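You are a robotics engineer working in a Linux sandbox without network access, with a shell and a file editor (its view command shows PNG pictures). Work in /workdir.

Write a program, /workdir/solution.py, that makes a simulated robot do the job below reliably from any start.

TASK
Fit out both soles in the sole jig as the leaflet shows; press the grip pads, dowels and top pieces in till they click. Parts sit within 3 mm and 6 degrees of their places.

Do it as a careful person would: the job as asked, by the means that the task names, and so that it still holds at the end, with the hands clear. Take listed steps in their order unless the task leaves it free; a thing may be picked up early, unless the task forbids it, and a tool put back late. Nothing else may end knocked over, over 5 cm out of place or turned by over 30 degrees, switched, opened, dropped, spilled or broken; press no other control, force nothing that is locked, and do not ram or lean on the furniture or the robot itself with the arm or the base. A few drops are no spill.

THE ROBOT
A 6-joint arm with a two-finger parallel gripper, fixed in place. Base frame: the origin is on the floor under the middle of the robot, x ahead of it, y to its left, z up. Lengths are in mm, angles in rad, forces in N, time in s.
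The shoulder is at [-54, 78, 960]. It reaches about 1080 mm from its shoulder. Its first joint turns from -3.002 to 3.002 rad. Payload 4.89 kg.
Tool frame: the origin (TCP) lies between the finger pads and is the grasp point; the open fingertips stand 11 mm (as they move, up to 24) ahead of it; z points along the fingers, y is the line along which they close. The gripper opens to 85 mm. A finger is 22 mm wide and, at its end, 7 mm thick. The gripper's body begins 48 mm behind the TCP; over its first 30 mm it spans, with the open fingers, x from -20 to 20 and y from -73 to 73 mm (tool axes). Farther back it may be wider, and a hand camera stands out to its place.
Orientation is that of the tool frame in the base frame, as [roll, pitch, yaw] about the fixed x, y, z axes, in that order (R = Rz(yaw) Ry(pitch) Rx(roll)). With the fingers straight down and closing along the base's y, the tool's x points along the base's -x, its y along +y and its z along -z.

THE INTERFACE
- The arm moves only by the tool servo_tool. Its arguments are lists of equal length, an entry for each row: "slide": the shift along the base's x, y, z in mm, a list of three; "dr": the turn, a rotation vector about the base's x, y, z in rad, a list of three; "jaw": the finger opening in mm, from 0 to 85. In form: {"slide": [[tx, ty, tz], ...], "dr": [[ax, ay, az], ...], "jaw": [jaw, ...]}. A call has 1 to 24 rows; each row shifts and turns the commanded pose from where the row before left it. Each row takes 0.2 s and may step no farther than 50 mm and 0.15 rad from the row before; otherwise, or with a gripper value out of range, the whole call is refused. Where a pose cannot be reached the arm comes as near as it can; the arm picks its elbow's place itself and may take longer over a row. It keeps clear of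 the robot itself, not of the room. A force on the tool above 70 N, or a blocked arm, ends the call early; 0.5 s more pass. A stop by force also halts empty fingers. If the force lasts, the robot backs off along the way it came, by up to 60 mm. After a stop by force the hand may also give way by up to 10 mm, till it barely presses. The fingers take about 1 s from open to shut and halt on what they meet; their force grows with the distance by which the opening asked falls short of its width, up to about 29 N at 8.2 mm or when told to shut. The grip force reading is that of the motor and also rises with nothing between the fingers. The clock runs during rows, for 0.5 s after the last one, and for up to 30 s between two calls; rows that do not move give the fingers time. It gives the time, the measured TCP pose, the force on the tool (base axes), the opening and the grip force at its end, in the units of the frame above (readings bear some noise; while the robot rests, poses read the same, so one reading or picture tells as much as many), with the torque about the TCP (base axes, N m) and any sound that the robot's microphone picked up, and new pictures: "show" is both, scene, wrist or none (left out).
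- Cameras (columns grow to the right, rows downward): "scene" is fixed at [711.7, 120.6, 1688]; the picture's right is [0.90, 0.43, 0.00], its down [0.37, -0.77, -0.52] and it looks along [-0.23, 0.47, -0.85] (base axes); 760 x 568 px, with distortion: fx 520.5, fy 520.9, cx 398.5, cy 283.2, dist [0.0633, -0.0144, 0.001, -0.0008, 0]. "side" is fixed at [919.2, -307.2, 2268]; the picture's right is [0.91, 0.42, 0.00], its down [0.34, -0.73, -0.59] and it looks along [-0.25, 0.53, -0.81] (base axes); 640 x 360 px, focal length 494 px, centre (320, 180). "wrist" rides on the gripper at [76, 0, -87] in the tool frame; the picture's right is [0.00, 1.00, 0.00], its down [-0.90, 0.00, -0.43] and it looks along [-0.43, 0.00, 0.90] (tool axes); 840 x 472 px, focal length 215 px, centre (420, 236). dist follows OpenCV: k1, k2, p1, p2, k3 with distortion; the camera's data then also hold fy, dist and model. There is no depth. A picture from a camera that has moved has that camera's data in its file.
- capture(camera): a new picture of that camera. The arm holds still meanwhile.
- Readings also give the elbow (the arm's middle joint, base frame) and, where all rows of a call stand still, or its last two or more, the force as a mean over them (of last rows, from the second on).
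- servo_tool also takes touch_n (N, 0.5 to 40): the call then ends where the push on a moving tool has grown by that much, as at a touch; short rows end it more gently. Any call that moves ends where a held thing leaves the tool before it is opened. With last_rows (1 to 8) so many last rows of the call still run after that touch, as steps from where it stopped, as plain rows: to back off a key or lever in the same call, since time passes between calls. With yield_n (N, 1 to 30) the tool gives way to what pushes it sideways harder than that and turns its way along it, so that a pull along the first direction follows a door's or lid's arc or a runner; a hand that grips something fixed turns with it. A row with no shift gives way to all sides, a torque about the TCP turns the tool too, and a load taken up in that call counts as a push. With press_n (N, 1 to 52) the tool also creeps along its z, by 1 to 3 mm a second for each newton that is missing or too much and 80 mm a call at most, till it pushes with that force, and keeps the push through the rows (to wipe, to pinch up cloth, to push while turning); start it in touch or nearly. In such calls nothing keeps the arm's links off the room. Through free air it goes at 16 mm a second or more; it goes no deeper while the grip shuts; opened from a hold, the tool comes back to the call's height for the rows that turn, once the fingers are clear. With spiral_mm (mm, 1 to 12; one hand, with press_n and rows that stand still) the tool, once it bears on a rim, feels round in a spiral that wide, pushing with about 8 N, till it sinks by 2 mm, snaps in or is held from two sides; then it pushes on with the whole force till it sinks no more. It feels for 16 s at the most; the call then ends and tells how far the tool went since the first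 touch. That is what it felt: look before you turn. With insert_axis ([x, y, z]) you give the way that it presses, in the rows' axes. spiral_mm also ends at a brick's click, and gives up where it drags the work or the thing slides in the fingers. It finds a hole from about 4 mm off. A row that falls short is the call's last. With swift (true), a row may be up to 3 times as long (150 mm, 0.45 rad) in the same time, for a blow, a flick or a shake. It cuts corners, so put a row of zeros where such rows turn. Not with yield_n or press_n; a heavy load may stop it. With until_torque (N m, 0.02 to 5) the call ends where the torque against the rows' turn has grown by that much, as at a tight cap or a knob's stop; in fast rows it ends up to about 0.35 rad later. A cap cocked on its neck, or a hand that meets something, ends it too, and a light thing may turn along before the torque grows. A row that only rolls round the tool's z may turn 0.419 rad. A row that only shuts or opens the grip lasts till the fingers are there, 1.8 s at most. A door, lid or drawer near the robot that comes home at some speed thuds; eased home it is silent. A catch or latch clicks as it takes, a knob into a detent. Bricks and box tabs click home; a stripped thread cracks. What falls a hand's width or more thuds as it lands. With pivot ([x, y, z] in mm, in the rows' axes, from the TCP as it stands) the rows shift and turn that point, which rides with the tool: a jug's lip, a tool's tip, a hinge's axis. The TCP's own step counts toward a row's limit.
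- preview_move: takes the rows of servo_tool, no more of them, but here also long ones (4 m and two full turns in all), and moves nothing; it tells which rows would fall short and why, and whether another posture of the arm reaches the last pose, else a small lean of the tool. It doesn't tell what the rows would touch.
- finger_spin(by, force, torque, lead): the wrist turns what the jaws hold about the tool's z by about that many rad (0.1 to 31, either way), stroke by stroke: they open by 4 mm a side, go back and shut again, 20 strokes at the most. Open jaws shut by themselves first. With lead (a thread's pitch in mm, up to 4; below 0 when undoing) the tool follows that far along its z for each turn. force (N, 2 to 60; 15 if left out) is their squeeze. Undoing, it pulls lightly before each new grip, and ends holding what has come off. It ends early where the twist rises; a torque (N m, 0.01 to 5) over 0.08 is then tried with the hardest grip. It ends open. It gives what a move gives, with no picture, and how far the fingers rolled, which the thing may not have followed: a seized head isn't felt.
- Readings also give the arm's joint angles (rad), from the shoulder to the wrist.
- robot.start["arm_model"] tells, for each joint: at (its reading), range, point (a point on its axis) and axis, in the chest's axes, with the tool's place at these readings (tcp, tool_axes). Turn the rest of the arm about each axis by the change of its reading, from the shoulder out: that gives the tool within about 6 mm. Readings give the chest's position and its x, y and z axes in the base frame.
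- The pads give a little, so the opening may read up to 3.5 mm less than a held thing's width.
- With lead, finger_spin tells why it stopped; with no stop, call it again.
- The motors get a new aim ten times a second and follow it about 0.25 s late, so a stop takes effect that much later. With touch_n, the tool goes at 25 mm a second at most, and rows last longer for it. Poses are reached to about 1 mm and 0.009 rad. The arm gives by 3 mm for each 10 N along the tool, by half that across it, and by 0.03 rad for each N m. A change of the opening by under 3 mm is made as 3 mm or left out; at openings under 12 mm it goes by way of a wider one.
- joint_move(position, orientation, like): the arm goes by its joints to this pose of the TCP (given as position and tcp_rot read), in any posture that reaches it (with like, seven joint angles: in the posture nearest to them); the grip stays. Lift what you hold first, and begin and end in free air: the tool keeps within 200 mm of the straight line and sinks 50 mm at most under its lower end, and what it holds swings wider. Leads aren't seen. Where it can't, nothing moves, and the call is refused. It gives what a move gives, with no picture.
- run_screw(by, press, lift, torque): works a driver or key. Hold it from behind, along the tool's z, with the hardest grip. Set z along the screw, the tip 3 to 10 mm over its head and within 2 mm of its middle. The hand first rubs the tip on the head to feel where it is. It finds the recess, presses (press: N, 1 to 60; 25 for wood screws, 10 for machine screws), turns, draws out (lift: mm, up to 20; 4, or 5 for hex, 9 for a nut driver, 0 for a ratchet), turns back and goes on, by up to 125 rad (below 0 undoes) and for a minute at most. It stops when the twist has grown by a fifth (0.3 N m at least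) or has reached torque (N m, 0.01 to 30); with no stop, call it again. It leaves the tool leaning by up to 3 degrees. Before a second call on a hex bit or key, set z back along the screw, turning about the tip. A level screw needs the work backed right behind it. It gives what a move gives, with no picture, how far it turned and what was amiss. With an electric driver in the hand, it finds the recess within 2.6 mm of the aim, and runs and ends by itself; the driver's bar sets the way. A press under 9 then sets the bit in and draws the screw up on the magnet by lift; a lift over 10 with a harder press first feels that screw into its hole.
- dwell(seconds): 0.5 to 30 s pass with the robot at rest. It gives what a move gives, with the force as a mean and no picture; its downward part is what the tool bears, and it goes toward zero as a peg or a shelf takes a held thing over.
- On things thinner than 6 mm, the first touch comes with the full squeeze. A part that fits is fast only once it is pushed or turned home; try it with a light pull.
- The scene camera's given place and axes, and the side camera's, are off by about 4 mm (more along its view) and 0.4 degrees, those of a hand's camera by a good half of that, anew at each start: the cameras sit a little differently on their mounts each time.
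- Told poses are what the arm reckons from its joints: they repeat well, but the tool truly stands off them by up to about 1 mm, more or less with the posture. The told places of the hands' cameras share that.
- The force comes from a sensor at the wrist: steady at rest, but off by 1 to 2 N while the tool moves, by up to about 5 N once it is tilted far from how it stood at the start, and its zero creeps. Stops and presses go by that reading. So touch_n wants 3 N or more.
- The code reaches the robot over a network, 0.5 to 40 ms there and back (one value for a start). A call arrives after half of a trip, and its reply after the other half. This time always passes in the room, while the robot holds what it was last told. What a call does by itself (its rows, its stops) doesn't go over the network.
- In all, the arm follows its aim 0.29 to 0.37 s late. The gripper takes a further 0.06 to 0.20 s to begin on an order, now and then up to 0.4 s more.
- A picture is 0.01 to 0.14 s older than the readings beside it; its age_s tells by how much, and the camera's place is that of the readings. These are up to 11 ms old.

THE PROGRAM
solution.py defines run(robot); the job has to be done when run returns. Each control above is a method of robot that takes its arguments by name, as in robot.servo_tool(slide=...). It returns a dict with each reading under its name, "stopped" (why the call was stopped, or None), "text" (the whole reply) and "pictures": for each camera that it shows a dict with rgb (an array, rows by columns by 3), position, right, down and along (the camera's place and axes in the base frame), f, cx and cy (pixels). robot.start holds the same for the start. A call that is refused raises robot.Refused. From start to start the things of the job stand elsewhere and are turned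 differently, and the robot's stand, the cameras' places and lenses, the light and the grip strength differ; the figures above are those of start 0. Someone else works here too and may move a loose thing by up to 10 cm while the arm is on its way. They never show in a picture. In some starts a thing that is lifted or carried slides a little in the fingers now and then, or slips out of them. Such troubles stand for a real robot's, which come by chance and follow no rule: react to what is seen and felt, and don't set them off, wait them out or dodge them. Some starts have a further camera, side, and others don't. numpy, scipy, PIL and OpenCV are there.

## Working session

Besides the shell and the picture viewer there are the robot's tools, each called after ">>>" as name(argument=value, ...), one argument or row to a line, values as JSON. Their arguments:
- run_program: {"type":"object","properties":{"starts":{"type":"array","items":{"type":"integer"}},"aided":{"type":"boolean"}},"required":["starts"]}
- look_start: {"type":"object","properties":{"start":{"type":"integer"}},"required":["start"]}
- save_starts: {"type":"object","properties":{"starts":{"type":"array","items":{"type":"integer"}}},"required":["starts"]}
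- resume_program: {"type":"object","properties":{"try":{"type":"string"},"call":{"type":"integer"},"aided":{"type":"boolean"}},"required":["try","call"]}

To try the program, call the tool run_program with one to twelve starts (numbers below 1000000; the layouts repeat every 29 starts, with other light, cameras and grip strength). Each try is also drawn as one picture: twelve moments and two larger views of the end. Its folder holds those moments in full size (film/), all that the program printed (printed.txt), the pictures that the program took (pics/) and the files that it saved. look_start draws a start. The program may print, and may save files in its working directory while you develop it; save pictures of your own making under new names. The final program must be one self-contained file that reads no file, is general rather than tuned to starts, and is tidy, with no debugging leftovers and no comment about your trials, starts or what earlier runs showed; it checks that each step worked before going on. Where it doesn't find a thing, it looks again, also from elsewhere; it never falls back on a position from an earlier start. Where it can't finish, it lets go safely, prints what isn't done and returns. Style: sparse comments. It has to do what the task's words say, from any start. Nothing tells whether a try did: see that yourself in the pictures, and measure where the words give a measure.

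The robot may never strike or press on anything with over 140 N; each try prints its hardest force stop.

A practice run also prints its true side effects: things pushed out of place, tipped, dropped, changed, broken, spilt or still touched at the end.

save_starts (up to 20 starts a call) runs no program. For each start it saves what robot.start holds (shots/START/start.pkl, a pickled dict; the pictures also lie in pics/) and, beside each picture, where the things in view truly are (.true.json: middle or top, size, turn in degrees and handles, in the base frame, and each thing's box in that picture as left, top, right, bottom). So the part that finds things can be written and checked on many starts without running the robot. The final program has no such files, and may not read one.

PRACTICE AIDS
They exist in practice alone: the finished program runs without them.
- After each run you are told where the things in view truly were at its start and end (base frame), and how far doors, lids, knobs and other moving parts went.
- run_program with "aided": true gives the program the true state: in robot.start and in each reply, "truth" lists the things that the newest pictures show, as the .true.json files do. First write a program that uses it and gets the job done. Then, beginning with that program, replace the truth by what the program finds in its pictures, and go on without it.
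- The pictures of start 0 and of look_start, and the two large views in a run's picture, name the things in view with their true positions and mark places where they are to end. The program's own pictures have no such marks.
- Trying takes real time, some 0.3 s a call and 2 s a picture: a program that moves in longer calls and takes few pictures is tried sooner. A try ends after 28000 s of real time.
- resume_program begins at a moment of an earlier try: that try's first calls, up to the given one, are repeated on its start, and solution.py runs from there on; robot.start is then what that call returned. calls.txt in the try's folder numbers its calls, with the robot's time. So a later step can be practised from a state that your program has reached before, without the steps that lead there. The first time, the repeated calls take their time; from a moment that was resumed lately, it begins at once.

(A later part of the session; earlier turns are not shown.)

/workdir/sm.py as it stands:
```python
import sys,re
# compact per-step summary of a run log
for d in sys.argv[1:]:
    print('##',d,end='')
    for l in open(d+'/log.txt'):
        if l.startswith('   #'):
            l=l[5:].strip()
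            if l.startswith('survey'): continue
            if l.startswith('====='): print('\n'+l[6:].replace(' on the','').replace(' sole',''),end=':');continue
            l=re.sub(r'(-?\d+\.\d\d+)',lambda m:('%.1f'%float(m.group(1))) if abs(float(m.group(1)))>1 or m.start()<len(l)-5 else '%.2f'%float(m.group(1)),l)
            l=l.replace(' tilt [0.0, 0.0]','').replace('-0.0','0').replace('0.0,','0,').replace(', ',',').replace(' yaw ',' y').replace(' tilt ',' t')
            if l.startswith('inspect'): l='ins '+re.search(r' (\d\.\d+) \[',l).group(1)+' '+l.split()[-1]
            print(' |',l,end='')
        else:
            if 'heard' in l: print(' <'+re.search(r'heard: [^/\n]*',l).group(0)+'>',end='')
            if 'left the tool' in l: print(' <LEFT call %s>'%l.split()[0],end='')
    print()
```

```bash
cd /workdir; ls; wc -l src/*.py; cat mk.sh inj.sh sm2.sh
```

```text
an.py
ba.py
blocks.npy
col.py
dev.py
ed.py
he_cam.npy
he_tcp.npy
inj.sh
lg.sh
mk.sh
mont.py
mv.py
off.py
pics
q.py
q2.py
runs
sh2.py
sh3.py
sh4.py
sh5.py
shapes.py
shots
sm.py
sm2.sh
sole.npy
solution.py
src
st.py
start0
t1.py
tr.py
v
  102 src/a_geom.py
  140 src/b_shapes.py
  244 src/c_vision.py
  130 src/d_hand.py
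  653 src/e_job.py
   42 src/log.py
   34 src/x1.py
    8 src/x2.py
   47 src/x3.py
   28 src/x_base.py
 1428 total
cd /workdir/src; cat a_geom.py b_shapes.py c_vision.py d_hand.py "$@" > ../solution.py
cd /workdir; sh mk.sh log.py e_job.py; sed -i "s/^DROP={}/DROP=$1/" solution.py
python3 sm.py "$@" | sed -e 's/| ins[^|]*| pregrasp[^|]*//g' -e 's/| jig.*//' -e 's/np.float64//g' -e 's/| hold [^|<]*//g' -e 's/,(0\.[01],\[[^]]*\])//g' -e 's/\(| examine\) [a-z ]* \[[^]]*\] \[[^]]*\] \[[^]]*\]/\1/g' -e 's/\(| err \[[^]]*\]\)[^|<]*/\1 /g' -e 's/| sole [^|]*//g' -e 's/  */ /g' -e 's/\.0\b//g' -e 's/TROUBLE/!!/g' -e 's/ t\[0,0\]//g'
```

```bash
cd /workdir; cat src/a_geom.py src/b_shapes.py src/d_hand.py
```

```text
"""Fit out two shoe soles in the sole jig: soles, grip pads, dowels, three heel lifts, top pieces.

Poses are 4x4 matrices in the base frame (mm). A part's frame lies in the middle of its
top face, x towards the toe. The jig's frame lies on top of its blue rests.
"""
import collections
import copy
import functools
import itertools
import re

import cv2
import numpy as np
from scipy.interpolate import PchipInterpolator
from scipy.spatial.transform import Rotation as Rot

UP = np.array([0.0, 0.0, 1.0])


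class Trouble(Exception):
    """A step did not work and may be tried again."""


class WrongWay(Trouble):
    """The dowel in the fingers has to be turned end for end."""


class GiveUp(Exception):
    """The job cannot be finished."""


# ---------------------------------------------------------------- geometry

def pose(p=(0, 0, 0), turn=(0, 0, 0)):
    T = np.eye(4)
    T[:3, :3] = Rot.from_rotvec(turn).as_matrix()
    T[:3, 3] = p
    return T


def flat(x=0.0, y=0.0, z=0.0, yaw=0.0):
    return pose((x, y, z), (0, 0, yaw))


def apply(T, points):
    return np.asarray(points, float) @ T[:3, :3].T + T[:3, 3]


def inv(T):
    return np.linalg.inv(T)


def yaw_of(T):
    return float(np.arctan2(T[1, 0], T[0, 0]))


def tilt_of(T):
    return float(np.arccos(np.clip(T[2, 2], -1, 1)))


def wrap(angle):
    return (angle + np.pi) % (2 * np.pi) - np.pi


def shifted(T, d):
    return pose(d) @ T


def at_height(T, z):
    return shifted(T, UP * (z - T[2, 3]))


def unit(v):
    return v / np.maximum(np.linalg.norm(v, axis=-1, keepdims=True), 1e-9)


def hand_down(p, yaw, pitch=0.0):
    """Tool pose with the fingers down, leaning by pitch towards yaw, the camera behind them."""
    return flat(*p, yaw) @ pose(turn=(0, np.pi - pitch, 0))


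def heading(tool):
    return float(np.arctan2(-tool[0, 1], tool[1, 1]))


def robust_solve(residuals, sigma, scale=0.35):
    """Gauss-Newton with Cauchy weights; sigma is each unknown's prior spread (0: fixed)."""
    sigma = np.asarray(sigma, float)
    free = np.flatnonzero(sigma)
    x = np.zeros(len(sigma))
    r0 = residuals(x)
    steps = np.eye(len(sigma))[free] * 1e-4
    J = np.stack([(residuals(s) - r0) / 1e-4 for s in steps], axis=1)
    r = r0
    for width in (6, 4, 2, 1.5, 1, 1, 1, 1):
        w = 1 / (1 + (r / (scale * width)) ** 2)
        H = (J.T * w) @ J + np.diag(1 / sigma[free] ** 2)
        x[free] = -np.linalg.solve(H, (J.T * w) @ r0)
        r = r0 + J @ x[free]
    return x, r


# ---------------------------------------------------------------- the parts

def circle(x, y, radius, n=20):
    a = np.arange(n) * 2 * np.pi / n
    return np.c_[x + radius * np.cos(a), y + radius * np.sin(a)]


def box(x, y, length, width):
    return np.array([(-1, -1), (1, -1), (1, 1), (-1, 1)]) * (length / 2, width / 2) + (x, y)


def sole_outline(side):
    x = [-122.5, -122, -120, -115, -110, -100, -90, -80, -70, -60, -50, -40, -30, -20, -10, 0,
         10, 20, 30, 40, 50, 60, 70, 80, 90, 100, 110, 115, 120, 122, 122.8]
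    width = [0, 9.5, 20.2, 34.6, 42.7, 51.8, 55.4, 56.6, 57.1, 56.5, 54.7, 52.5, 51.4, 52.4, 56.3,
             61.1, 66.6, 73.5, 79.7, 82.4, 81.7, 79.9, 77.6, 72.3, 64.6, 55, 41.7, 32.5, 19.1, 10, 0]
    s = 0.15 - 122.65 * np.cos(np.linspace(0, np.pi, 90))
    half = PchipInterpolator(x, width)(s) / 2
    swing = side * np.interp(s, [-50, -10, 10, 30, 50, 70, 90, 123], [0, 0.15, 0.42, 0.9, 1.7, 2.85, 4.3, 7.15])
    return np.vstack([np.c_[s, swing - half], np.c_[s, swing + half][-2:0:-1]])


def heel_outline(inset):
    half = np.array([(32, 28.25), (20, 28.4), (6.5, 27.9), (0.5, 27.6), (-4.4, 27.2), (-9.1, 26.15),
                     (-13.6, 24.35), (-17.8, 22.25), (-21.8, 19.8), (-25.2, 16.6), (-28, 12.9),
                     (-30.2, 8.9), (-31.7, 4.6), (-32, 0)]) * (1 - inset / 32, 1 - inset / 28.4)
    return np.vstack([half, half[-2::-1] * (1, -1)])


def edge_points(polygon, spacing):
    """Points along a counter-clockwise polygon, and their outward normals."""
    sides = np.roll(polygon, -1, axis=0) - polygon
    ends = np.cumsum(np.linalg.norm(sides, axis=1))
    n = int(ends[-1] / spacing)
    s = (np.arange(n) + 0.5) * ends[-1] / n
    i = np.searchsorted(ends, s)
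    along = unit(sides[i])
    points = polygon[i] + sides[i] - along * (ends[i] - s)[:, None]
    return points, np.c_[along[:, 1], -along[:, 0]]


RGB, HUE = np.eye(3), np.array([[1.0], [0.0], [-1.0]])


class Shape:
    """A flat part. Its colour is log(red/green), log(blue/green) and log brightness against the bench."""

    channels = RGB

    def __init__(self, name, outlines, thick, colour, holes=(), spacing=2.5, bevel=0.0):
        self.name, self.outlines, self.thick, self.bevel = name, outlines, thick, bevel
        self.colour, self.holes = np.array(colour), [circle(*h) for h in holes]
        rims = [edge_points(o, spacing) for o in outlines]
        bores = [edge_points(h, 1.2) for h in self.holes]
        points = np.vstack([p for p, _ in rims + bores])
        normals = np.vstack([n for _, n in rims] + [-n for _, n in bores])
        self.points = np.c_[points, np.zeros(len(points))]
        self.normals = np.c_[normals, np.zeros(len(points))]
        self.on_rim = np.arange(len(points)) < sum(len(p) for p, _ in rims)
        self.radius = np.linalg.norm(points, axis=1).max()

    def squeezed(self, axis, width):
        """The shape as it is when rubber is pinched to this width along its x (0) or y (1)."""
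        scale = np.ones(2)
        scale[axis] = min(1.0, width / np.ptp(self.outlines[0][:, axis]))
        return Shape(self.name, [self.outlines[0] * scale], self.thick, self.colour, bevel=self.bevel)

    def corners(self):
        top = self.points[self.on_rim]
        return np.vstack([top, top - UP * self.thick])

    def contour(self, view, T, radius, walls):
        """Edge points that can be told apart within radius pixels, and their normals in the picture."""
        normals = self.normals @ T[:3, :3].T
        top = apply(T, self.points)
        uv = view.project(top)
        n = unit(view.project(top + 0.2 * np.cross(T[:3, 2], normals)) - uv)[:, ::-1] * (1, -1)
        wall = abs(((view.project(top - T[:3, 2] * self.thick) - uv) * n).sum(axis=1))
        ray = top - view.camera[:3, 3]
        slant = np.arctan2((ray * normals).sum(axis=1), -ray @ T[:3, 2])[:, None]
        facing = self.on_rim & (slant[:, 0] < 0)
        inset = self.bevel * self.on_rim[:, None] * (self.normals * (1 - np.cos(slant)) + UP * (1 - abs(np.sin(slant))))
        wide = facing & (wall > 3.5) & walls
        use_top = ~facing | (wall < 0.5) | (wide & (radius < 0.6 * wall))
        use_foot = wide | (facing & (radius > 2.5) & walls)
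        return (np.vstack([(self.points - inset)[use_top], self.points[use_foot] - UP * self.thick]),
                np.vstack([n[use_top], n[use_foot]]))


class Peg(Shape):
    """A chamfered dowel, of which length stands out of its hole."""

    def __init__(self, length, channels):
        super().__init__("dowel", [circle(0, 0, 4)], length, (0.27, -0.36, -0.3), spacing=1.0)
        self.channels = channels
        rings = [(2.5, 0), (4, -1.5), (4, -min(length, 27.5))] + [(2.5, -29)] * (length == 29)
        self.skin = np.vstack([np.c_[circle(0, 0, r, 48), np.full(48, z)] for r, z in rings])

    def contour(self, view, T, radius, walls):
        uv = view.project(apply(T, self.skin))
        hull = cv2.convexHull(uv.astype(np.float32), returnPoints=False)[:, 0]
        ends = np.r_[hull, hull[:1]]
        way = np.r_[0, np.cumsum(np.linalg.norm(np.diff(uv[ends], axis=0), axis=1))]
        s = np.arange(0.3, way[-1], 0.7)
        i = np.searchsorted(way, s) - 1
        points = np.stack([np.interp(s, way, c) for c in self.skin[ends].T], axis=1)
        return points, unit(uv[ends[i + 1]] - uv[ends[i]])[:, ::-1] * (1, -1)


HEEL_X, DOWEL_X = -90.5, (-77.5, -103.5)
PAD_X, PAD_Y = 55.7, 2.0
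NEST_Y = 65.1
LEFT, RIGHT = 1, -1


def make_sole(name, side):
    holes = [(x, 0, 4.05) for x in DOWEL_X] + [(PAD_X + d, side * PAD_Y, 3.8) for d in (-22, 22)]
    return Shape(name, [sole_outline(side)], 10, (0.31, -0.36, -0.3), holes, 3.5)


def make_lift(name, inset, colour):
    return Shape(name, [heel_outline(inset)], 6, colour, [(-13, 0, 4.6), (13, 0, 4.6)])


SOLES = {LEFT: make_sole("left sole", LEFT), RIGHT: make_sole("right sole", RIGHT)}
PAD = Shape("grip pad", [circle(0, 0, 1, 64) * (40, 25)], 6, (0.76, -0.05, -0.85), bevel=0.7)
DOWEL, RACKED_DOWEL, HELD_DOWEL = Peg(29, HUE), Peg(21, HUE), Peg(29, RGB)
LYING_DOWEL = Shape("dowel", [box(0, 0, 28, 7)], 8, (0.24, -0.3, -0.5))
END_OF_LYING = pose((14.5, 0, -4), (0, np.pi / 2, 0))
DARK = make_lift("dark lift", 0, (0.3, -0.09, -0.97))
PALE = make_lift("pale lift", 0.45, (0.1, -0.17, 0.0))
TAN = make_lift("tan lift", 0.85, (0.49, -0.5, -0.43))
TOP = Shape("top piece", [heel_outline(1.15)], 9, (0.02, 0.08, -1.15))
JIG = Shape("jig", [box(x, side * y, length, width) for side in (LEFT, RIGHT)
                    for x, y, length, width in ((-87, NEST_Y, 59, 39.8), (55.4, 69.4, 75.2, 46))],
            14, (-0.4, 0.5, -0.8), spacing=4, bevel=2)

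NEST_PINS = [(-128, 0), (-82, 33.3), (-82, -33.3), (13, 39.5), (13, -39.5), (90, 41.5), (90, -33)]
BENCH_Z = 740.0

# ---------------------------------------------------------------- the arm

class Hand:
    """Moves the tool and keeps the latest readings."""

    def __init__(self, robot):
        self.robot = robot
        self.reply = robot.start
        self.jaw = 85.0
        self.clicks = 0
        model = robot.start["arm_model"]
        joints, side = np.array(model["point"]), np.array(model["axis"][1])

        def span(v):
            return np.linalg.norm(v - side * (v @ side))

        self.hub = joints[0] + robot.start["chest position"]
        self.length = span(joints[3] - joints[1]) + span(joints[4] - joints[3])
        self.offset = (joints[6] - joints[0]) @ side
        roll_axis = np.array(model["axis"][6])
        self.nose = (model["tcp"] - joints[5]) @ roll_axis
        self.neck = abs((joints[6] - joints[5]) @ np.array(model["axis"][5]))

    @property
    def tool(self):
        T = pose(self.reply["position"])
        T[:3, :3] = Rot.from_euler("xyz", self.reply["tcp_rot"]).as_matrix()
        return T

    @property
    def opening(self):
        return self.reply["gripper_width"]

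    @property
    def force(self):
        return np.array(self.reply["ft_force"], float)

    def arm_plane(self, T):
        wrist = T[:3, 3] - self.nose * T[:3, 2] - self.hub
        return wrist, np.arctan2(wrist[1], wrist[0]) - np.arcsin(self.offset / np.hypot(*wrist[:2]))

    def spare_reach(self, T):
        wrist, angle = self.arm_plane(T)
        side = np.array([-np.sin(angle), np.cos(angle), 0])
        return self.length - np.linalg.norm(wrist - self.neck * unit(np.cross(T[:3, 2], side)) - self.offset * side)

    def within_reach(self, T, spare=6):
        """T, drawn towards the robot as far as is needed."""
        inward = unit((self.hub - T[:3, 3]) * (1, 1, 0))
        for _ in range(200):
            if self.spare_reach(T) >= spare:
                break
            T = shifted(T, 2 * inward)
        return T

    def wrist_turn(self, T):
        """The last joint's angle from the middle of its range."""
        return wrap(heading(T) - self.arm_plane(T)[1])

    def listen(self, reply):
        self.clicks += bool(re.search("heard:.*(snap|click)", reply["text"]))

    def picture(self, camera):
        reply = self.robot.capture(camera=camera)
        self.listen(reply)
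        return reply["pictures"][camera]

    def send(self, rows, **options):
        """Run rows of shift and turn. False if the robot stopped on the way."""
        for i in range(0, len(rows), 24):
            part = np.array(rows[i:i + 24])
            self.reply = self.robot.servo_tool(slide=part[:, :3].tolist(), dr=part[:, 3:].tolist(),
                                               jaw=[float(self.jaw)] * len(part), show="none", **options)
            self.listen(self.reply)
            if self.reply["stopped"]:
                return False
        return True

    def rest(self, rows=2, **options):
        return self.send([np.zeros(6)] * rows, **options)

    def go(self, *goals, settle=1):
        """Move through the goals in straight lines."""
        rows, last = [], self.tool
        for goal in goals:
            slide = goal[:3, 3] - last[:3, 3]
            turn = Rot.from_matrix(goal[:3, :3] @ last[:3, :3].T).as_rotvec()
            n = int(max(np.linalg.norm(slide) / 45, np.linalg.norm(turn) / 0.14)) + 1
            rows += [np.r_[slide, turn] / n] * n
            last = goal
        if not self.send(rows + [np.zeros(6)] * settle):
            raise Trouble("a move was stopped")

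    def travel(self, goal, height, settle=2):
        """Move to the goal by way of at least this height."""
        start = self.tool
        z = max(height, start[2, 3], goal[2, 3])
        way = [at_height(start, z), at_height(goal, z)]
        a, b = self.wrist_turn(start), self.wrist_turn(goal)
        if abs(a - b) > 2.5:
            middle = hand_down((way[0][:3, 3] + way[1][:3, 3]) / 2 + UP * 20, heading(start) + (b - a) / 2)
            way.insert(1, middle)
        way = [self.within_reach(T, 2) for T in way]
        if start[2, 3] > z - 2:
            way.pop(0)
        if goal[2, 3] > z - 2:
            way.pop()
        self.go(*way, goal, settle=settle)

    def line_up(self, goal, point=(0, 0, 0)):
        """Take out what is left between a point of the tool and its place at the goal."""
        for _ in range(3):
            error = apply(goal, point) - apply(self.tool, point)
            if np.hypot(*error[:2]) < 0.55 and abs(error[2]) < 0.8:
                break
            if np.linalg.norm(error) > 10:
                raise Trouble("the arm fell short")
            self.send([np.r_[0.8 * error, 0, 0, 0], np.zeros(6)])

    def push(self, shift, force, step=1.5):
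        """Shift the tool till it is pushed back with this force. True if it was."""
        n = int(np.linalg.norm(shift) / step) + 1
        return not self.send([np.r_[shift / n, 0, 0, 0]] * n, touch_n=force)

    def grip(self, jaw):
        self.jaw = min(jaw, 85.0)
        self.rest()
        return self.opening
```

```bash
cd /workdir; cat src/c_vision.py
```

```text
# ---------------------------------------------------------------- vision

def tip_reach(opening):
    """How far the fingertips stand ahead of the TCP."""
    return float(np.sqrt(57.15 ** 2 - (opening / 2 - 5.4) ** 2) - 33.25)


def block(xs, ys, zs):
    return np.array([(x, y, z) for x in xs for y in ys for z in zs], float)


def gripper_blocks(opening):
    """Corners of the gripper's convex pieces, in the tool frame."""
    half, tip = opening / 2, tip_reach(opening)
    blocks = [block((-38, 38), (-45, 45), (-60, -70))]
    for s in (1, -1):
        blocks += [block((-11, 11), (s * half, s * (half + 7.5)), (tip, tip - 38)),
                   block((-9, 9), (s * (half + 7), s * (half + 15)), (tip - 14, tip - 40)),
                   np.vstack([block((-19, 19), (s * half, s * (half + 32)), (tip - 38,)),
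                              block((-19, 19), (s * 6, s * 75), (-68,))])]
    return blocks


class View:
    """A picture with its camera's pose."""

    def __init__(self, picture, camera=None):
        self.image = picture["rgb"].astype(np.float32)
        self.focal = np.array([picture["f"], picture.get("fy", picture["f"])])
        self.centre = np.array([picture["cx"], picture["cy"]])
        self.dist = picture.get("dist")
        if camera is None:
            camera = pose(picture["position"])
            camera[:3, :3] = np.c_[picture["right"], picture["down"], picture["along"]]
        self.camera = camera
        self.clear = np.zeros(self.image.shape[:2], np.uint8)
        self.clear[4:-4, 4:-4] = 1

    def project(self, points, camera=None):
        camera = self.camera if camera is None else camera
        q = (points - camera[:3, 3]) @ camera[:3, :3]
        xy = np.clip(q[..., :2] / np.maximum(q[..., 2:], 1.0), -8, 8)
        if self.dist is not None:
            k1, k2, p1, p2, k3 = self.dist
            x, y = xy[..., 0], xy[..., 1]
            r2 = np.minimum(x * x + y * y, 1.5)
            gain = 1 + k1 * r2 + k2 * r2 ** 2 + k3 * r2 ** 3
            xy = np.stack([x * gain + 2 * p1 * x * y + p2 * (r2 + 2 * x * x),
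                           y * gain + 2 * p2 * x * y + p1 * (r2 + 2 * y * y)], axis=-1)
        return xy * self.focal + self.centre

    def on_level(self, point, z):
        """Where the line of sight through a point crosses a height."""
        ray = point - self.camera[:3, 3]
        return point + ray * (z - point[2]) / ray[2]

    def hide(self, points, margin=3):
        hull = cv2.convexHull(np.round(self.project(points)).astype(np.int32))
        cv2.fillConvexPoly(self.clear, hull, 0)
        cv2.polylines(self.clear, [hull], True, 0, 2 * margin)

    def hide_gripper(self, tool, opening):
        for corners in gripper_blocks(opening):
            self.hide(apply(tool, corners), 2)

    def without(self, things):
        """The same view with these (shape, pose) pairs masked out."""
        other = copy.copy(self)
        other.clear = self.clear.copy()
        for shape, T in things:
            other.hide(apply(T, shape.corners()))
        return other

    def sample(self, uv, source=None, mode=cv2.INTER_CUBIC):
        uv = uv.astype(np.float32)
        return cv2.remap(self.image if source is None else source, uv[..., 0], uv[..., 1], mode)

    def sees(self, uv):
        return self.sample(np.atleast_2d(uv).reshape(-1, uv.shape[-2], 2), self.clear,
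                           cv2.INTER_NEAREST).reshape(uv.shape[:-1]) > 0

    def plan(self, plane, half, step):
        """The picture laid on a plane: columns along its x, rows along its y."""
        s = np.arange(-int(half / step), int(half / step) + 1) * step
        x, y = np.meshgrid(s, s)
        uv = self.project(apply(plane, np.stack([x, y, 0 * x], axis=-1)))
        return self.sample(uv, mode=cv2.INTER_LINEAR), self.sees(uv)

    def edges(self, uv, normal, radius, channels):
        """Offset (px) and strength of the best colour edge along each normal."""
        t = np.arange(-radius - 1.5, radius + 1.51, 0.25)
        across = normal[:, ::-1] * (-0.7, 0.7)
        line = uv[:, None] + t[:, None] * normal[:, None]
        profile = sum(self.sample(line + k * across[:, None]) for k in (-1, 0, 1)) @ channels / 3
        slope = np.linalg.norm(profile[:, 4:] - profile[:, :-4], axis=2)
        t = t[2:-2]
        peak = np.zeros(slope.shape, bool)
        peak[:, 1:-1] = (slope[:, 1:-1] >= slope[:, 2:]) & (slope[:, 1:-1] >= slope[:, :-2])
        rated = slope * peak * np.exp(-0.5 * (t / radius) ** 2)
        best = rated.argmax(axis=1)
        strength = (slope * peak)[np.arange(len(uv)), best]
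        w = np.maximum(slope - 0.6 * strength[:, None], 0) * (abs(t - t[best, None]) < 1.3)
        return (w @ t) / np.maximum(w.sum(axis=1), 1e-6), strength


def likeness(rgb, white, colour):
    """From 0 to 1: how well pixels match a part's colour."""
    level = np.log((np.maximum(rgb, 0) + 4) / (white + 4))
    hue = np.stack([level[..., 0] - level[..., 1], level[..., 2] - level[..., 1]], axis=-1)
    size = np.linalg.norm(colour[:2])
    off = hue - colour[:2]
    along = off @ colour[:2] / size
    across = (off ** 2).sum(axis=-1) - along ** 2
    d2 = (along / (0.05 + 0.17 * size)) ** 2 + across / (0.055 + 0.07 * size) ** 2
    d2 += ((level.mean(axis=-1) - colour[2]) / 0.5) ** 2
    return np.exp(-0.25 * d2 ** 2).astype(np.float32)


def stencil(shape, yaw, step):
    """Kernel that averages over a shape and takes off the average over a band round it."""
    band = max(2, round(5 / step))
    n = int(shape.radius / step) + band + 1
    turn = flat(yaw=yaw)[:2, :2]
    inside = np.zeros((2 * n + 1, 2 * n + 1), np.uint8)

    def fill(polygons, value):
        for polygon in polygons:
            cv2.fillPoly(inside, [np.round((polygon @ turn.T / step + n) * 16).astype(np.int32)], value, shift=4)

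    fill(shape.outlines, 1)
    fill(shape.holes, 0)
    around = cv2.dilate(inside, cv2.getStructuringElement(cv2.MORPH_ELLIPSE, (2 * band + 1,) * 2)) - inside
    weight = 1.8 if shape.radius < 16 else 1.0
    return (inside / inside.sum() - weight * around / around.sum()).astype(np.float32)


def candidates(view, shape, plane, half, step, yaws, rate, count=1):
    """The best matches of a shape on a plane, as (score, pose), best first."""
    rgb, seen = view.plan(plane, half + shape.radius + 6, step)
    rating = np.where(seen, rate(rgb), 0.3).astype(np.float32)
    scores = np.stack([cv2.filter2D(rating, -1, stencil(shape, yaw, step), borderType=cv2.BORDER_REPLICATE)
                       for yaw in yaws])
    best = scores.max(axis=0)
    middle = len(best) // 2
    y, x = (np.indices(best.shape) - middle) * step
    best[np.maximum(abs(x), abs(y)) > half] = -1
    found = []
    for _ in range(count):
        i = np.unravel_index(best.argmax(), best.shape)
        found.append((float(best[i]), plane @ flat(x[i], y[i], 0, yaws[scores[:, i[0], i[1]].argmax()])))
        best[np.hypot(x - x[i], y - y[i]) < max(12, min(shape.radius, 45))] = -1
    return found


def match_edges(view, shape, T, radius, walls=True):
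    """Pair a shape's visible edges with the picture's: points, pixels, pixel normals, number tried."""
    points, n = shape.contour(view, T, radius, walls)
    uv = view.project(apply(T, points))
    seen = view.sees(uv)
    if not seen.any():
        return points[:0], uv[:0], n[:0], 0
    points, uv, n = points[seen], uv[seen], n[seen]
    offset, strength = view.edges(uv, n, radius, shape.channels)
    good = strength > 5
    return points[good], (uv + offset[:, None] * n)[good], n[good], len(uv)


LYING = (20, 20, 0, 0, 0, 0.3)
LEVEL = (20, 20, 10, 0, 0, 0.3)
LOOSE = (20, 20, 10, 0.2, 0.2, 0.3)


def fit(views, shape, T, sigma=LYING, radii=(4, 3, 2, 1.5, 1.5), axes=np.eye(3)):
    """Refine a pose on the pictures' edges. Gives it with the share of edges that agree.

    sigma tells how freely it may shift along and turn about the given axes of its frame.
    """
    share = 0.0
    for radius in radii:
        pairs = [(view, *match_edges(view, shape, T, radius)) for view in views]
        if sum(len(p[1]) for p in pairs) < 8:
            return T, 0.0

        def residuals(x):
            moved = T @ pose(axes @ x[:3], axes @ x[3:])
            return np.concatenate([((view.project(apply(moved, points)) - uv) * n).sum(axis=1)
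                                   for view, points, uv, n, _ in pairs])

        x, r = robust_solve(residuals, sigma)
        T = T @ pose(axes @ x[:3], axes @ x[3:])
        share = np.sum(abs(r) < 0.7) / max(sum(p[-1] for p in pairs), 0.3 * len(shape.points))
    return T, float(share)


def best_fit(views, guesses, sigma, radii=(8, 6, 4, 3, 2, 1.5, 1.5), axes=np.eye(3)):
    """The best of the fits from several (shape, pose) guesses."""
    best = (guesses[0][1], 0.0)
    for shape, T in guesses:
        best = max(best, fit(views, shape, T, sigma, radii, axes), key=lambda found: found[1])
        if best[1] > 0.93:
            break
    return best


def triangulate(views, points):
    """Where the lines of sight from each view through its point meet."""
    rays = [unit(p - view.camera[:3, 3]) for view, p in zip(views, points)]
    across = [np.eye(3) - np.outer(ray, ray) for ray in rays]
    return np.linalg.solve(sum(across), sum(a @ p for a, p in zip(across, points)))


def blueness(rgb):
    red, green, blue = np.moveaxis(np.maximum(rgb, 0) + 4, -1, 0)
    return np.clip(np.minimum(np.log(blue / red) - 0.25, np.log(blue / green) - 0.15) / 0.15, 0, 1)


def spot_jig(view):
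    """Rough pose of the jig anywhere in reach, with its score."""
    plane = flat(0, 0, BENCH_Z + 22)
    _, T = candidates(view, JIG, plane, 1100, 6, np.radians(np.arange(0, 360, 6)), blueness)[0]
    yaws = np.radians(np.r_[-8:9, 172:189])
    return candidates(view, JIG, T, 40, 2, yaws, blueness)[0]


def calibrate(shots, mount, jig):
    """Camera mount and jig pose that explain the rests' edges in all (view, tool pose) shots."""
    share = 0.0
    for radius in (6, 4, 3, 2, 1.5, 1.5):
        pairs = []
        for view, tool in shots:
            view.camera = tool @ mount
            pairs.append((view, tool, *match_edges(view, JIG, jig, radius, walls=False)))

        def residuals(x):
            camera, T = mount @ pose(x[:3], x[3:6]), jig @ flat(x[6], x[7], 0, x[8])
            return np.concatenate([((view.project(apply(T, points), tool @ camera) - uv) * n).sum(axis=1)
                                   for view, tool, points, uv, n, _ in pairs])

        x, r = robust_solve(residuals, (3, 3, 3, 0.005, 0.005, 0.005, 20, 20, 0.2), 0.5)
        mount, jig = mount @ pose(x[:3], x[3:6]), jig @ flat(x[6], x[7], 0, x[8])
        share = np.sum(abs(r) < 1) / max(sum(p[-1] for p in pairs), 200)
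    return mount, jig, share
```

```bash
cd /workdir; sed -n 1,330p src/e_job.py
```

```text
# ---------------------------------------------------------------- the leaflet

class Step:
    """One part and its seat on a sole. Heights are of the part's top, over the top of a sole in the jig."""

    def __init__(self, shape, side, seat, stored, entry, depth, grips):
        self.shape, self.side, self.seat = shape, side, flat(*seat)
        self.stored, self.entry = stored, entry  # as laid out; when it first meets its seat
        self.rim = entry - seat[2]
        self.entered = 4.2 if shape in (PAD, DOWEL) else 2.4  # nearer to its seat than this, it has gone in
        self.depth, self.grips = depth, grips  # fingertips under its top; (x, turn, width) of its grips
        self.is_sole, self.is_dowel = shape is SOLES[side], shape is DOWEL
        self.is_rubber = shape in (PAD, TOP)
        self.clicks = self.is_rubber or self.is_dowel
        self.height = 12 if shape is PAD else shape.thick
        self.name = shape.name if self.is_sole else f"{shape.name} on the {SOLES[side].name}"


def leaflet():
    sides, across = (LEFT, RIGHT), np.pi / 2
    steps = [Step(SOLES[s], s, (0, 0, 0), 0, 8, 16, [(-30, 0, 54)]) for s in sides]
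    steps += [Step(PAD, s, (PAD_X, s * PAD_Y, 6), -6, 12, 5, [(0, 0, 50)]) for s in sides]
    steps += [Step(DOWEL, s, (x, 0, 22), 5, 29, 11, [(0, 0, 8), (0, across, 8)]) for s in sides for x in DOWEL_X]
    for layer, lift in enumerate((DARK, PALE, TAN), 1):
        steps += [Step(lift, s, (HEEL_X, 0, 6 * layer), -6, 28, 5, [(6, 0, 56), (0, across, 63)]) for s in sides]
    return steps + [Step(TOP, s, (HEEL_X, 0, 27), -3, 31, 7.3, [(4, 0, 54), (0, across, 62)]) for s in sides]


# ---------------------------------------------------------------- grasp planning

Grasp = collections.namedtuple("Grasp", "cost tool width depth least part direct margin", defaults=(True, 0))


class Relief:
    """Height map of what is known to stand round a point."""

    HALF = 220

    def __init__(self, centre, floor, things):
        self.origin = centre[:2] - self.HALF
        self.map = np.full((2 * self.HALF, 2 * self.HALF), floor, np.float32)
        for outline, T in sorted(things, key=lambda thing: thing[1][2, 3]):
            polygon = outline @ T[:2, :2].T + T[:2, 3] - self.origin
            cv2.fillPoly(self.map, [np.round(polygon).astype(np.int32)], float(max(T[2, 3], floor)))
        self.map = cv2.dilate(self.map, np.ones((3, 3), np.uint8))

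    def clearance(self, points):
        x, y = np.clip(np.round(points[:, :2] - self.origin).astype(int), 0, 2 * self.HALF - 1).T
        return float((points[:, 2] - self.map[y, x]).min())


@functools.lru_cache(maxsize=None)
def gripper_points(width, margin):
    """Points all over the gripper, shut on a width and opened by a margin, in the tool frame."""
    blocks = [block((55, 97), (-45, 45), (-110, -70)), block((-42, 42), (-42, 42), (-70, -170))]
    points = []
    for corners in blocks + gripper_blocks(width) + gripper_blocks(width + margin):
        a, b = np.triu_indices(len(corners), 1)
        points += [corners[a] * t + corners[b] * (1 - t) for t in np.linspace(0, 1, 7)]
    return np.vstack(points)


def leans(tool):
    return tool[2, 2] > -0.85


def lies_down(step, T):
    return step.is_dowel and abs(T[2, 2]) < 0.7


def lying_frame(T, end):
    """The frame on top of a lying dowel's middle, x towards one of its ends."""
    x = end * T[:3, 2]
    y = unit(np.cross(UP, x))
    frame = T @ flat(z=-14.5)
    frame[:3, :3] = np.c_[x, y, np.cross(x, y)]
    return frame @ flat(z=4)


# ---------------------------------------------------------------- the job

ALL_ROUND = np.radians(np.arange(0, 360, 10))
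NEARLY = np.radians(np.arange(-10, 11, 2))
SLIDE = (20, 20, 0, 0, 0, 0)
SLANT = 0.75  # the hand's lean when it takes a dowel that lies down
LEANS = [np.zeros(3)] + [tilt * np.array([np.cos(a), np.sin(a), 0]) for tilt in (0.35, 0.7)
                         for a in np.radians(np.arange(0, 360, 45))]


class Job:
    def __init__(self, robot):
        self.robot, self.hand = robot, Hand(robot)
        self.mount = inv(self.hand.tool) @ View(robot.start["pictures"]["wrist"]).camera
        self.level = BENCH_Z + 32  # top of a sole in the jig
        self.jig = self.white = None
        self.todo, self.done = leaflet(), []
        self.soles, self.leads, self.stands = {}, {}, []

    # ------------------------------------------------------------ looking

    @property
    def cruise(self):
        return self.level + 78

    def look(self):
        tool = self.hand.tool
        view = View(self.hand.picture("wrist"), tool @ self.mount)
        view.hide_gripper(tool, self.hand.opening)
        return view

    def look_down(self, point, rise=0.0, turn=0.0):
        """A picture with the camera straight above a point."""
        T = hand_down((0, 0, 0), yaw_of(self.jig) + turn)
        T = at_height(shifted(T, point - (T @ self.mount)[:3, 3]), self.cruise + rise)
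        self.hand.travel(self.hand.within_reach(T), self.cruise)
        return self.look()

    def match(self, view, shape, plane, half, step, yaws, count=1):
        return candidates(view, shape, plane, half, step, yaws,
                          lambda rgb: likeness(rgb, self.white, shape.colour), count)

    # ------------------------------------------------------------ the jig

    def find_jig(self):
        hand = self.hand
        pictures, home = self.robot.start["pictures"].values(), hand.tool
        for swing in (0.5, -0.5, 1.0, -1.0, None):
            score, self.jig = max((spot_jig(View(p)) for p in pictures), key=lambda found: found[0])
            if score > 0.3:
                view = self.look_down(apply(self.jig, (-30, 0, 0)), rise=60)
                score, self.jig = candidates(view, JIG, self.jig, 120, 2, np.r_[NEARLY, NEARLY + np.pi], blueness)[0]
                if score > 0.55:
                    return view
            if swing is not None:
                hand.travel(flat(yaw=swing) @ home, home[2, 3])
                pictures = [hand.picture(camera) for camera in ("scene", "wrist")]
        raise Trouble("the jig was not found")

    def set_up(self):
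        """Find the jig, feel its height, and calibrate the hand camera on its rests."""
        hand = self.hand
        view = self.find_jig()
        rgb, seen = view.plan(self.jig @ flat(z=-20), 220, 4)
        brightness = rgb[seen].sum(axis=1)
        self.white = np.median(rgb[seen][brightness > np.percentile(brightness, 60)], axis=0)
        shots = [(view, hand.tool)]
        for x, y, turn in ((-10, 40, -1.3), (-40, -130, 0), (-40, 130, 0), (-10, -40, 1.3)):
            shots.append((self.look_down(apply(self.jig, (x, y, 0)), turn=turn), hand.tool))
        hand.jaw = 20
        hand.travel(self.jig @ hand_down((-87, -NEST_Y, 36), 0), self.cruise)
        if not hand.push(-UP * 22, 3, 0.95):
            raise Trouble("the jig's rests were not felt")
        hand.rest()
        rests = hand.tool[2, 3] - tip_reach(hand.opening)
        self.level = rests + 10
        m0 = self.mount  #dbg
        self.mount, self.jig, share = calibrate(shots, self.mount, at_height(self.jig, rests))
        d = inv(m0) @ self.mount; self.robot.note('jig', desc(self.jig), share, 'level', self.level, 'mount', d[:3, 3], Rot.from_matrix(d[:3, :3]).as_rotvec() * 1e3, self.white)  #dbg
        if share < 0.5:
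            raise Trouble("the jig could not be measured")

    def nest(self, side):
        return at_height(self.jig @ flat(0, side * NEST_Y), self.level)

    def seat(self, step):
        return (self.nest(step.side) if step.is_sole else self.soles[step.side]) @ step.seat

    def fitted(self, which=lambda step: True):
        return [(step.shape, self.seat(step)) for step in self.done if which(step)]

    def tallest(self):
        return self.level + max([5] + [step.seat[2, 3] for step in self.done])

    def obstacles(self, near):
        """Outlines with their poses: the jig, what is fitted, and the parts and stands on the board."""
        things = [(box(0, 0, 290, 270), at_height(self.jig, self.level - 24))]
        things += [(outline, self.jig) for outline in JIG.outlines]
        things += [(circle(x, side * y, 4), self.nest(side) @ flat(z=-2)) for side in SOLES for x, y in NEST_PINS]
        loose = [(shape, T) for shape, leads in self.leads.items() for T in leads if shape not in SOLES.values()]
        things += [(shape.outlines[0], T) for shape, T in self.fitted() + loose
                   if np.linalg.norm(T[:3, 3] - near) > 12 or T[2, 3] < near[2] - 5]
        return things + self.stands

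    # ------------------------------------------------------------ finding a part

    def overview(self, spot):
        self.hand.jaw = 85
        return self.look_down(spot - 90 * self.jig[:3, 0], rise=110)

    def survey(self, spot, step):
        """Note where the parts lie that are laid out round a spot."""
        view = self.overview(spot).without(self.fitted())
        for other in {s.shape: s for s in self.todo if s.is_sole == step.is_sole}.values():
            plane = flat(spot[0], spot[1], self.level + other.stored)
            yaws, pitch, count = ([0], 1.0, 4) if other.is_dowel else (ALL_ROUND, 2.5, 2)
            found = self.match(view, other.shape, plane, 220, pitch, yaws, count)
            self.robot.note('survey', other.shape.name, [(round(s, 2), T[:2, 3].round().tolist()) for s, T in found])  #dbg
            self.leads[other.shape] = [T for score, T in found if score > (0.22 if other.is_dowel else 0.3)]
        self.update_leads([view])
        if not (step.is_sole or self.stands):
            self.map_board()

    def map_board(self):
        """Infer the parts board and its stands from the parts laid out on it."""
        parts = [(shape, T) for shape, leads in self.leads.items() for T in leads if shape not in SOLES.values()]
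        if len(parts) > 2:
            points = np.vstack([apply(T, shape.points)[:, :2] for shape, T in parts])
            centre, size, angle = cv2.minAreaRect(points.astype(np.float32))
            self.stands = [(box(0, 0, size[0] + 28, size[1] + 28), flat(*centre, self.level - 24, np.radians(angle)))]
            self.stands += [(box(0, 0, 32, 32), at_height(T, self.level - (16 if shape is DOWEL else 12)))
                            for shape, T in parts]

    def inspect(self, step, lead):
        """The exact pose of a part that is laid out near the lead, or None."""
        for _ in range(3):
            self.hand.jaw = step.grips[0][2] + 16
            view = self.look_down(apply(lead, (-55 * step.is_sole, 0, 0))).without(self.fitted())
            if step.is_dowel:
                score, T = self.match(view, DOWEL, lead, 15, 0.5, [0])[0]
                T, share = fit([view], RACKED_DOWEL, flat(*T[:3, 3], yaw_of(self.jig)), SLIDE)
            else:
                score, T = self.match(view, step.shape, lead, 20, 2, ALL_ROUND)[0]
                score, T = self.match(view, step.shape, T, 6, 1, NEARLY)[0]
                T, share = fit([view], step.shape, T)
            self.robot.note('inspect', step.shape.name, score, desc(T), share)  #dbg
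            if score < 0.25 or share < 0.75 or (step.is_sole and fit([view], SOLES[-step.side], T)[1] > share):
                return None
            if np.linalg.norm(T[:2, 3] - lead[:2, 3]) < 25:
                return T
            lead = T

    def examine(self, step, spot):
        """The pose of a part that lies anyhow near a spot, from three pictures, or None."""
        shape = LYING_DOWEL if step.is_dowel else step.shape
        self.hand.jaw = 85
        back = 30 * step.is_sole
        views = [self.look_down(spot + self.jig[:3, :3] @ (x - back, y, 0), rise=15 + 2 * back)
                 for x, y in ((-10, 0), (-45, 45), (-45, -45))]
        self.update_leads(views)
        views = [view.without(self.alike(step)) for view in views]
        plane = flat(spot[0], spot[1], self.level - 14)
        found = [self.match(view, shape, plane, 25, 1.5, ALL_ROUND)[0] for view in views]
        centre = triangulate(views, [T[:3, 3] for _, T in found])
        centre[2] = np.clip(centre[2], self.level - 28, self.level + 35)
        if step.is_dowel:
            T, share = self.fit_dowel(views, plane, found, centre)
        else:
            above = self.fitted(lambda s: self.seat(s)[2, 3] > centre[2] + 6)
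            views = [view.without(above) for view in views]
            guesses = [(shape, self.match(views[0], shape, pose(centre, lean), 15, 1.5, ALL_ROUND)[0][1])
                       for lean in LEANS]
            T, share = best_fit(views, guesses, LOOSE)
        self.robot.note('examine', step.shape.name, [round(s, 2) for s, _ in found], centre, desc(T), share, 'in jig', (inv(self.jig) @ T)[:3, 3])  #dbg
        if share < 0.6 or (step.is_sole and fit(views, SOLES[-step.side], T, LOOSE)[1] > share):
            return None
        return T

    def fit_dowel(self, views, plane, found, centre):
        """Try a dowel lying and standing, at the heights where it can come to rest."""
        i = int(np.argmax([score for score, _ in found]))
        bar, disc = found[i][1], self.match(views[0], DOWEL, plane, 25, 1, [0])[0][1]
        guesses = [(DOWEL, flat(*views[i].on_level(bar[:3, 3], z), yaw_of(bar)) @ flat(d, 0, 4) @ END_OF_LYING)
                   for d in (0, 7, -7) for z in (self.level - 20, self.level - 28, centre[2])]
        lying = best_fit(views, guesses, (20, 20, 20, 0.3, 0.3, 0))
        frame = lying_frame(lying[0], 1)
        support = min((self.level - 32, self.level - 24, self.level), key=lambda z: abs(frame[2, 3] - 8 - z))
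        level = flat(*frame[:2, 3], support + 8, yaw_of(frame)) @ END_OF_LYING
        level = fit(views, DOWEL, level, (0, 20, 20, 0.3, 0, 0))
        if level[1] > lying[1] - 0.12:
            lying = level
        guesses = [(peg, flat(*views[0].on_level(disc[:3, 3], self.level + z)))
                   for peg, z in ((DOWEL, 5), (DOWEL, -3), (RACKED_DOWEL, 5), (DOWEL, 24))]
        standing = best_fit(views, guesses, (20, 20, 20, 0.1, 0.1, 0))
        return standing if standing[1] > max(lying[1], 0.75) else lying

    def update_leads(self, views):
        for shape, leads in self.leads.items():
            for i, lead in enumerate(leads):
                T, share = fit(views, RACKED_DOWEL if shape is DOWEL else shape, lead,
                               SLIDE if shape is DOWEL else LYING, (6, 4, 2, 1.5))
                if share > 0.7:
                    leads[i] = T

    def alike(self, step):
        """Fitted parts that could be taken for this one."""
        return self.fitted(lambda s: s.shape is step.shape or (s.is_sole and (step.is_sole or step.is_dowel)))

    def hunt(self, step, spot):
        """Look round a spot for a part that is not where it was laid out."""
        shape = LYING_DOWEL if step.is_dowel else step.shape
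        view = self.overview(spot).without(self.alike(step))
        plane = flat(spot[0], spot[1], self.level - 14)
        found = self.match(view, shape, plane, 220, 1.5 if step.is_dowel else 2.5, ALL_ROUND, 6)
        if step.is_dowel:
            found = sorted(found + self.match(view, DOWEL, plane, 220, 1.0, [0], 6), key=lambda f: -f[0])
        self.robot.note('hunt', [(round(s, 2), (inv(self.jig) @ T)[:2, 3].round().tolist()) for s, T in found])  #dbg
        known = [T[:2, 3] for T in self.leads.get(step.shape, []) if not step.is_sole]
        tries = 3
        for score, place in found:
            if score < (0.12 if step.is_dowel else 0.22) or not tries:
                return None
            if all(np.linalg.norm(place[:2, 3] - p) > (70 if step.is_sole else 18) for p in known):
                T = self.examine(step, place[:3, 3])
                if T is not None:
                    return T
                known.append(place[:2, 3])
                tries -= 1

    def locate(self, step, lost_at):
        """The part's pose, and whether it is still as it was laid out."""
        if lost_at is not None:
            seat = self.seat(step)
            if step.is_dowel and self.plugged(step, self.look_down(seat[:3, 3])):
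                return shifted(seat, UP * 2), False
            T = self.hunt(step, lost_at)
            if T is not None:
                return T, False
        side = 310 if step.is_sole else -310
        for spot in (None, (-20, side, 0), (70, side, 0), (-20, -side, 0)):
            if spot is not None:
                self.survey(apply(self.jig, spot), step)
            while self.leads.get(step.shape):
                T = self.inspect(step, self.leads[step.shape].pop(0))
                if T is not None:
                    return T, True
        for x, y in itertools.product((-60, 80), (side, 0, -side)):
            T = self.hunt(step, apply(self.jig, (x, y, 0)))
            if T is not None:
                return T, False
        raise GiveUp("it was not found")
```

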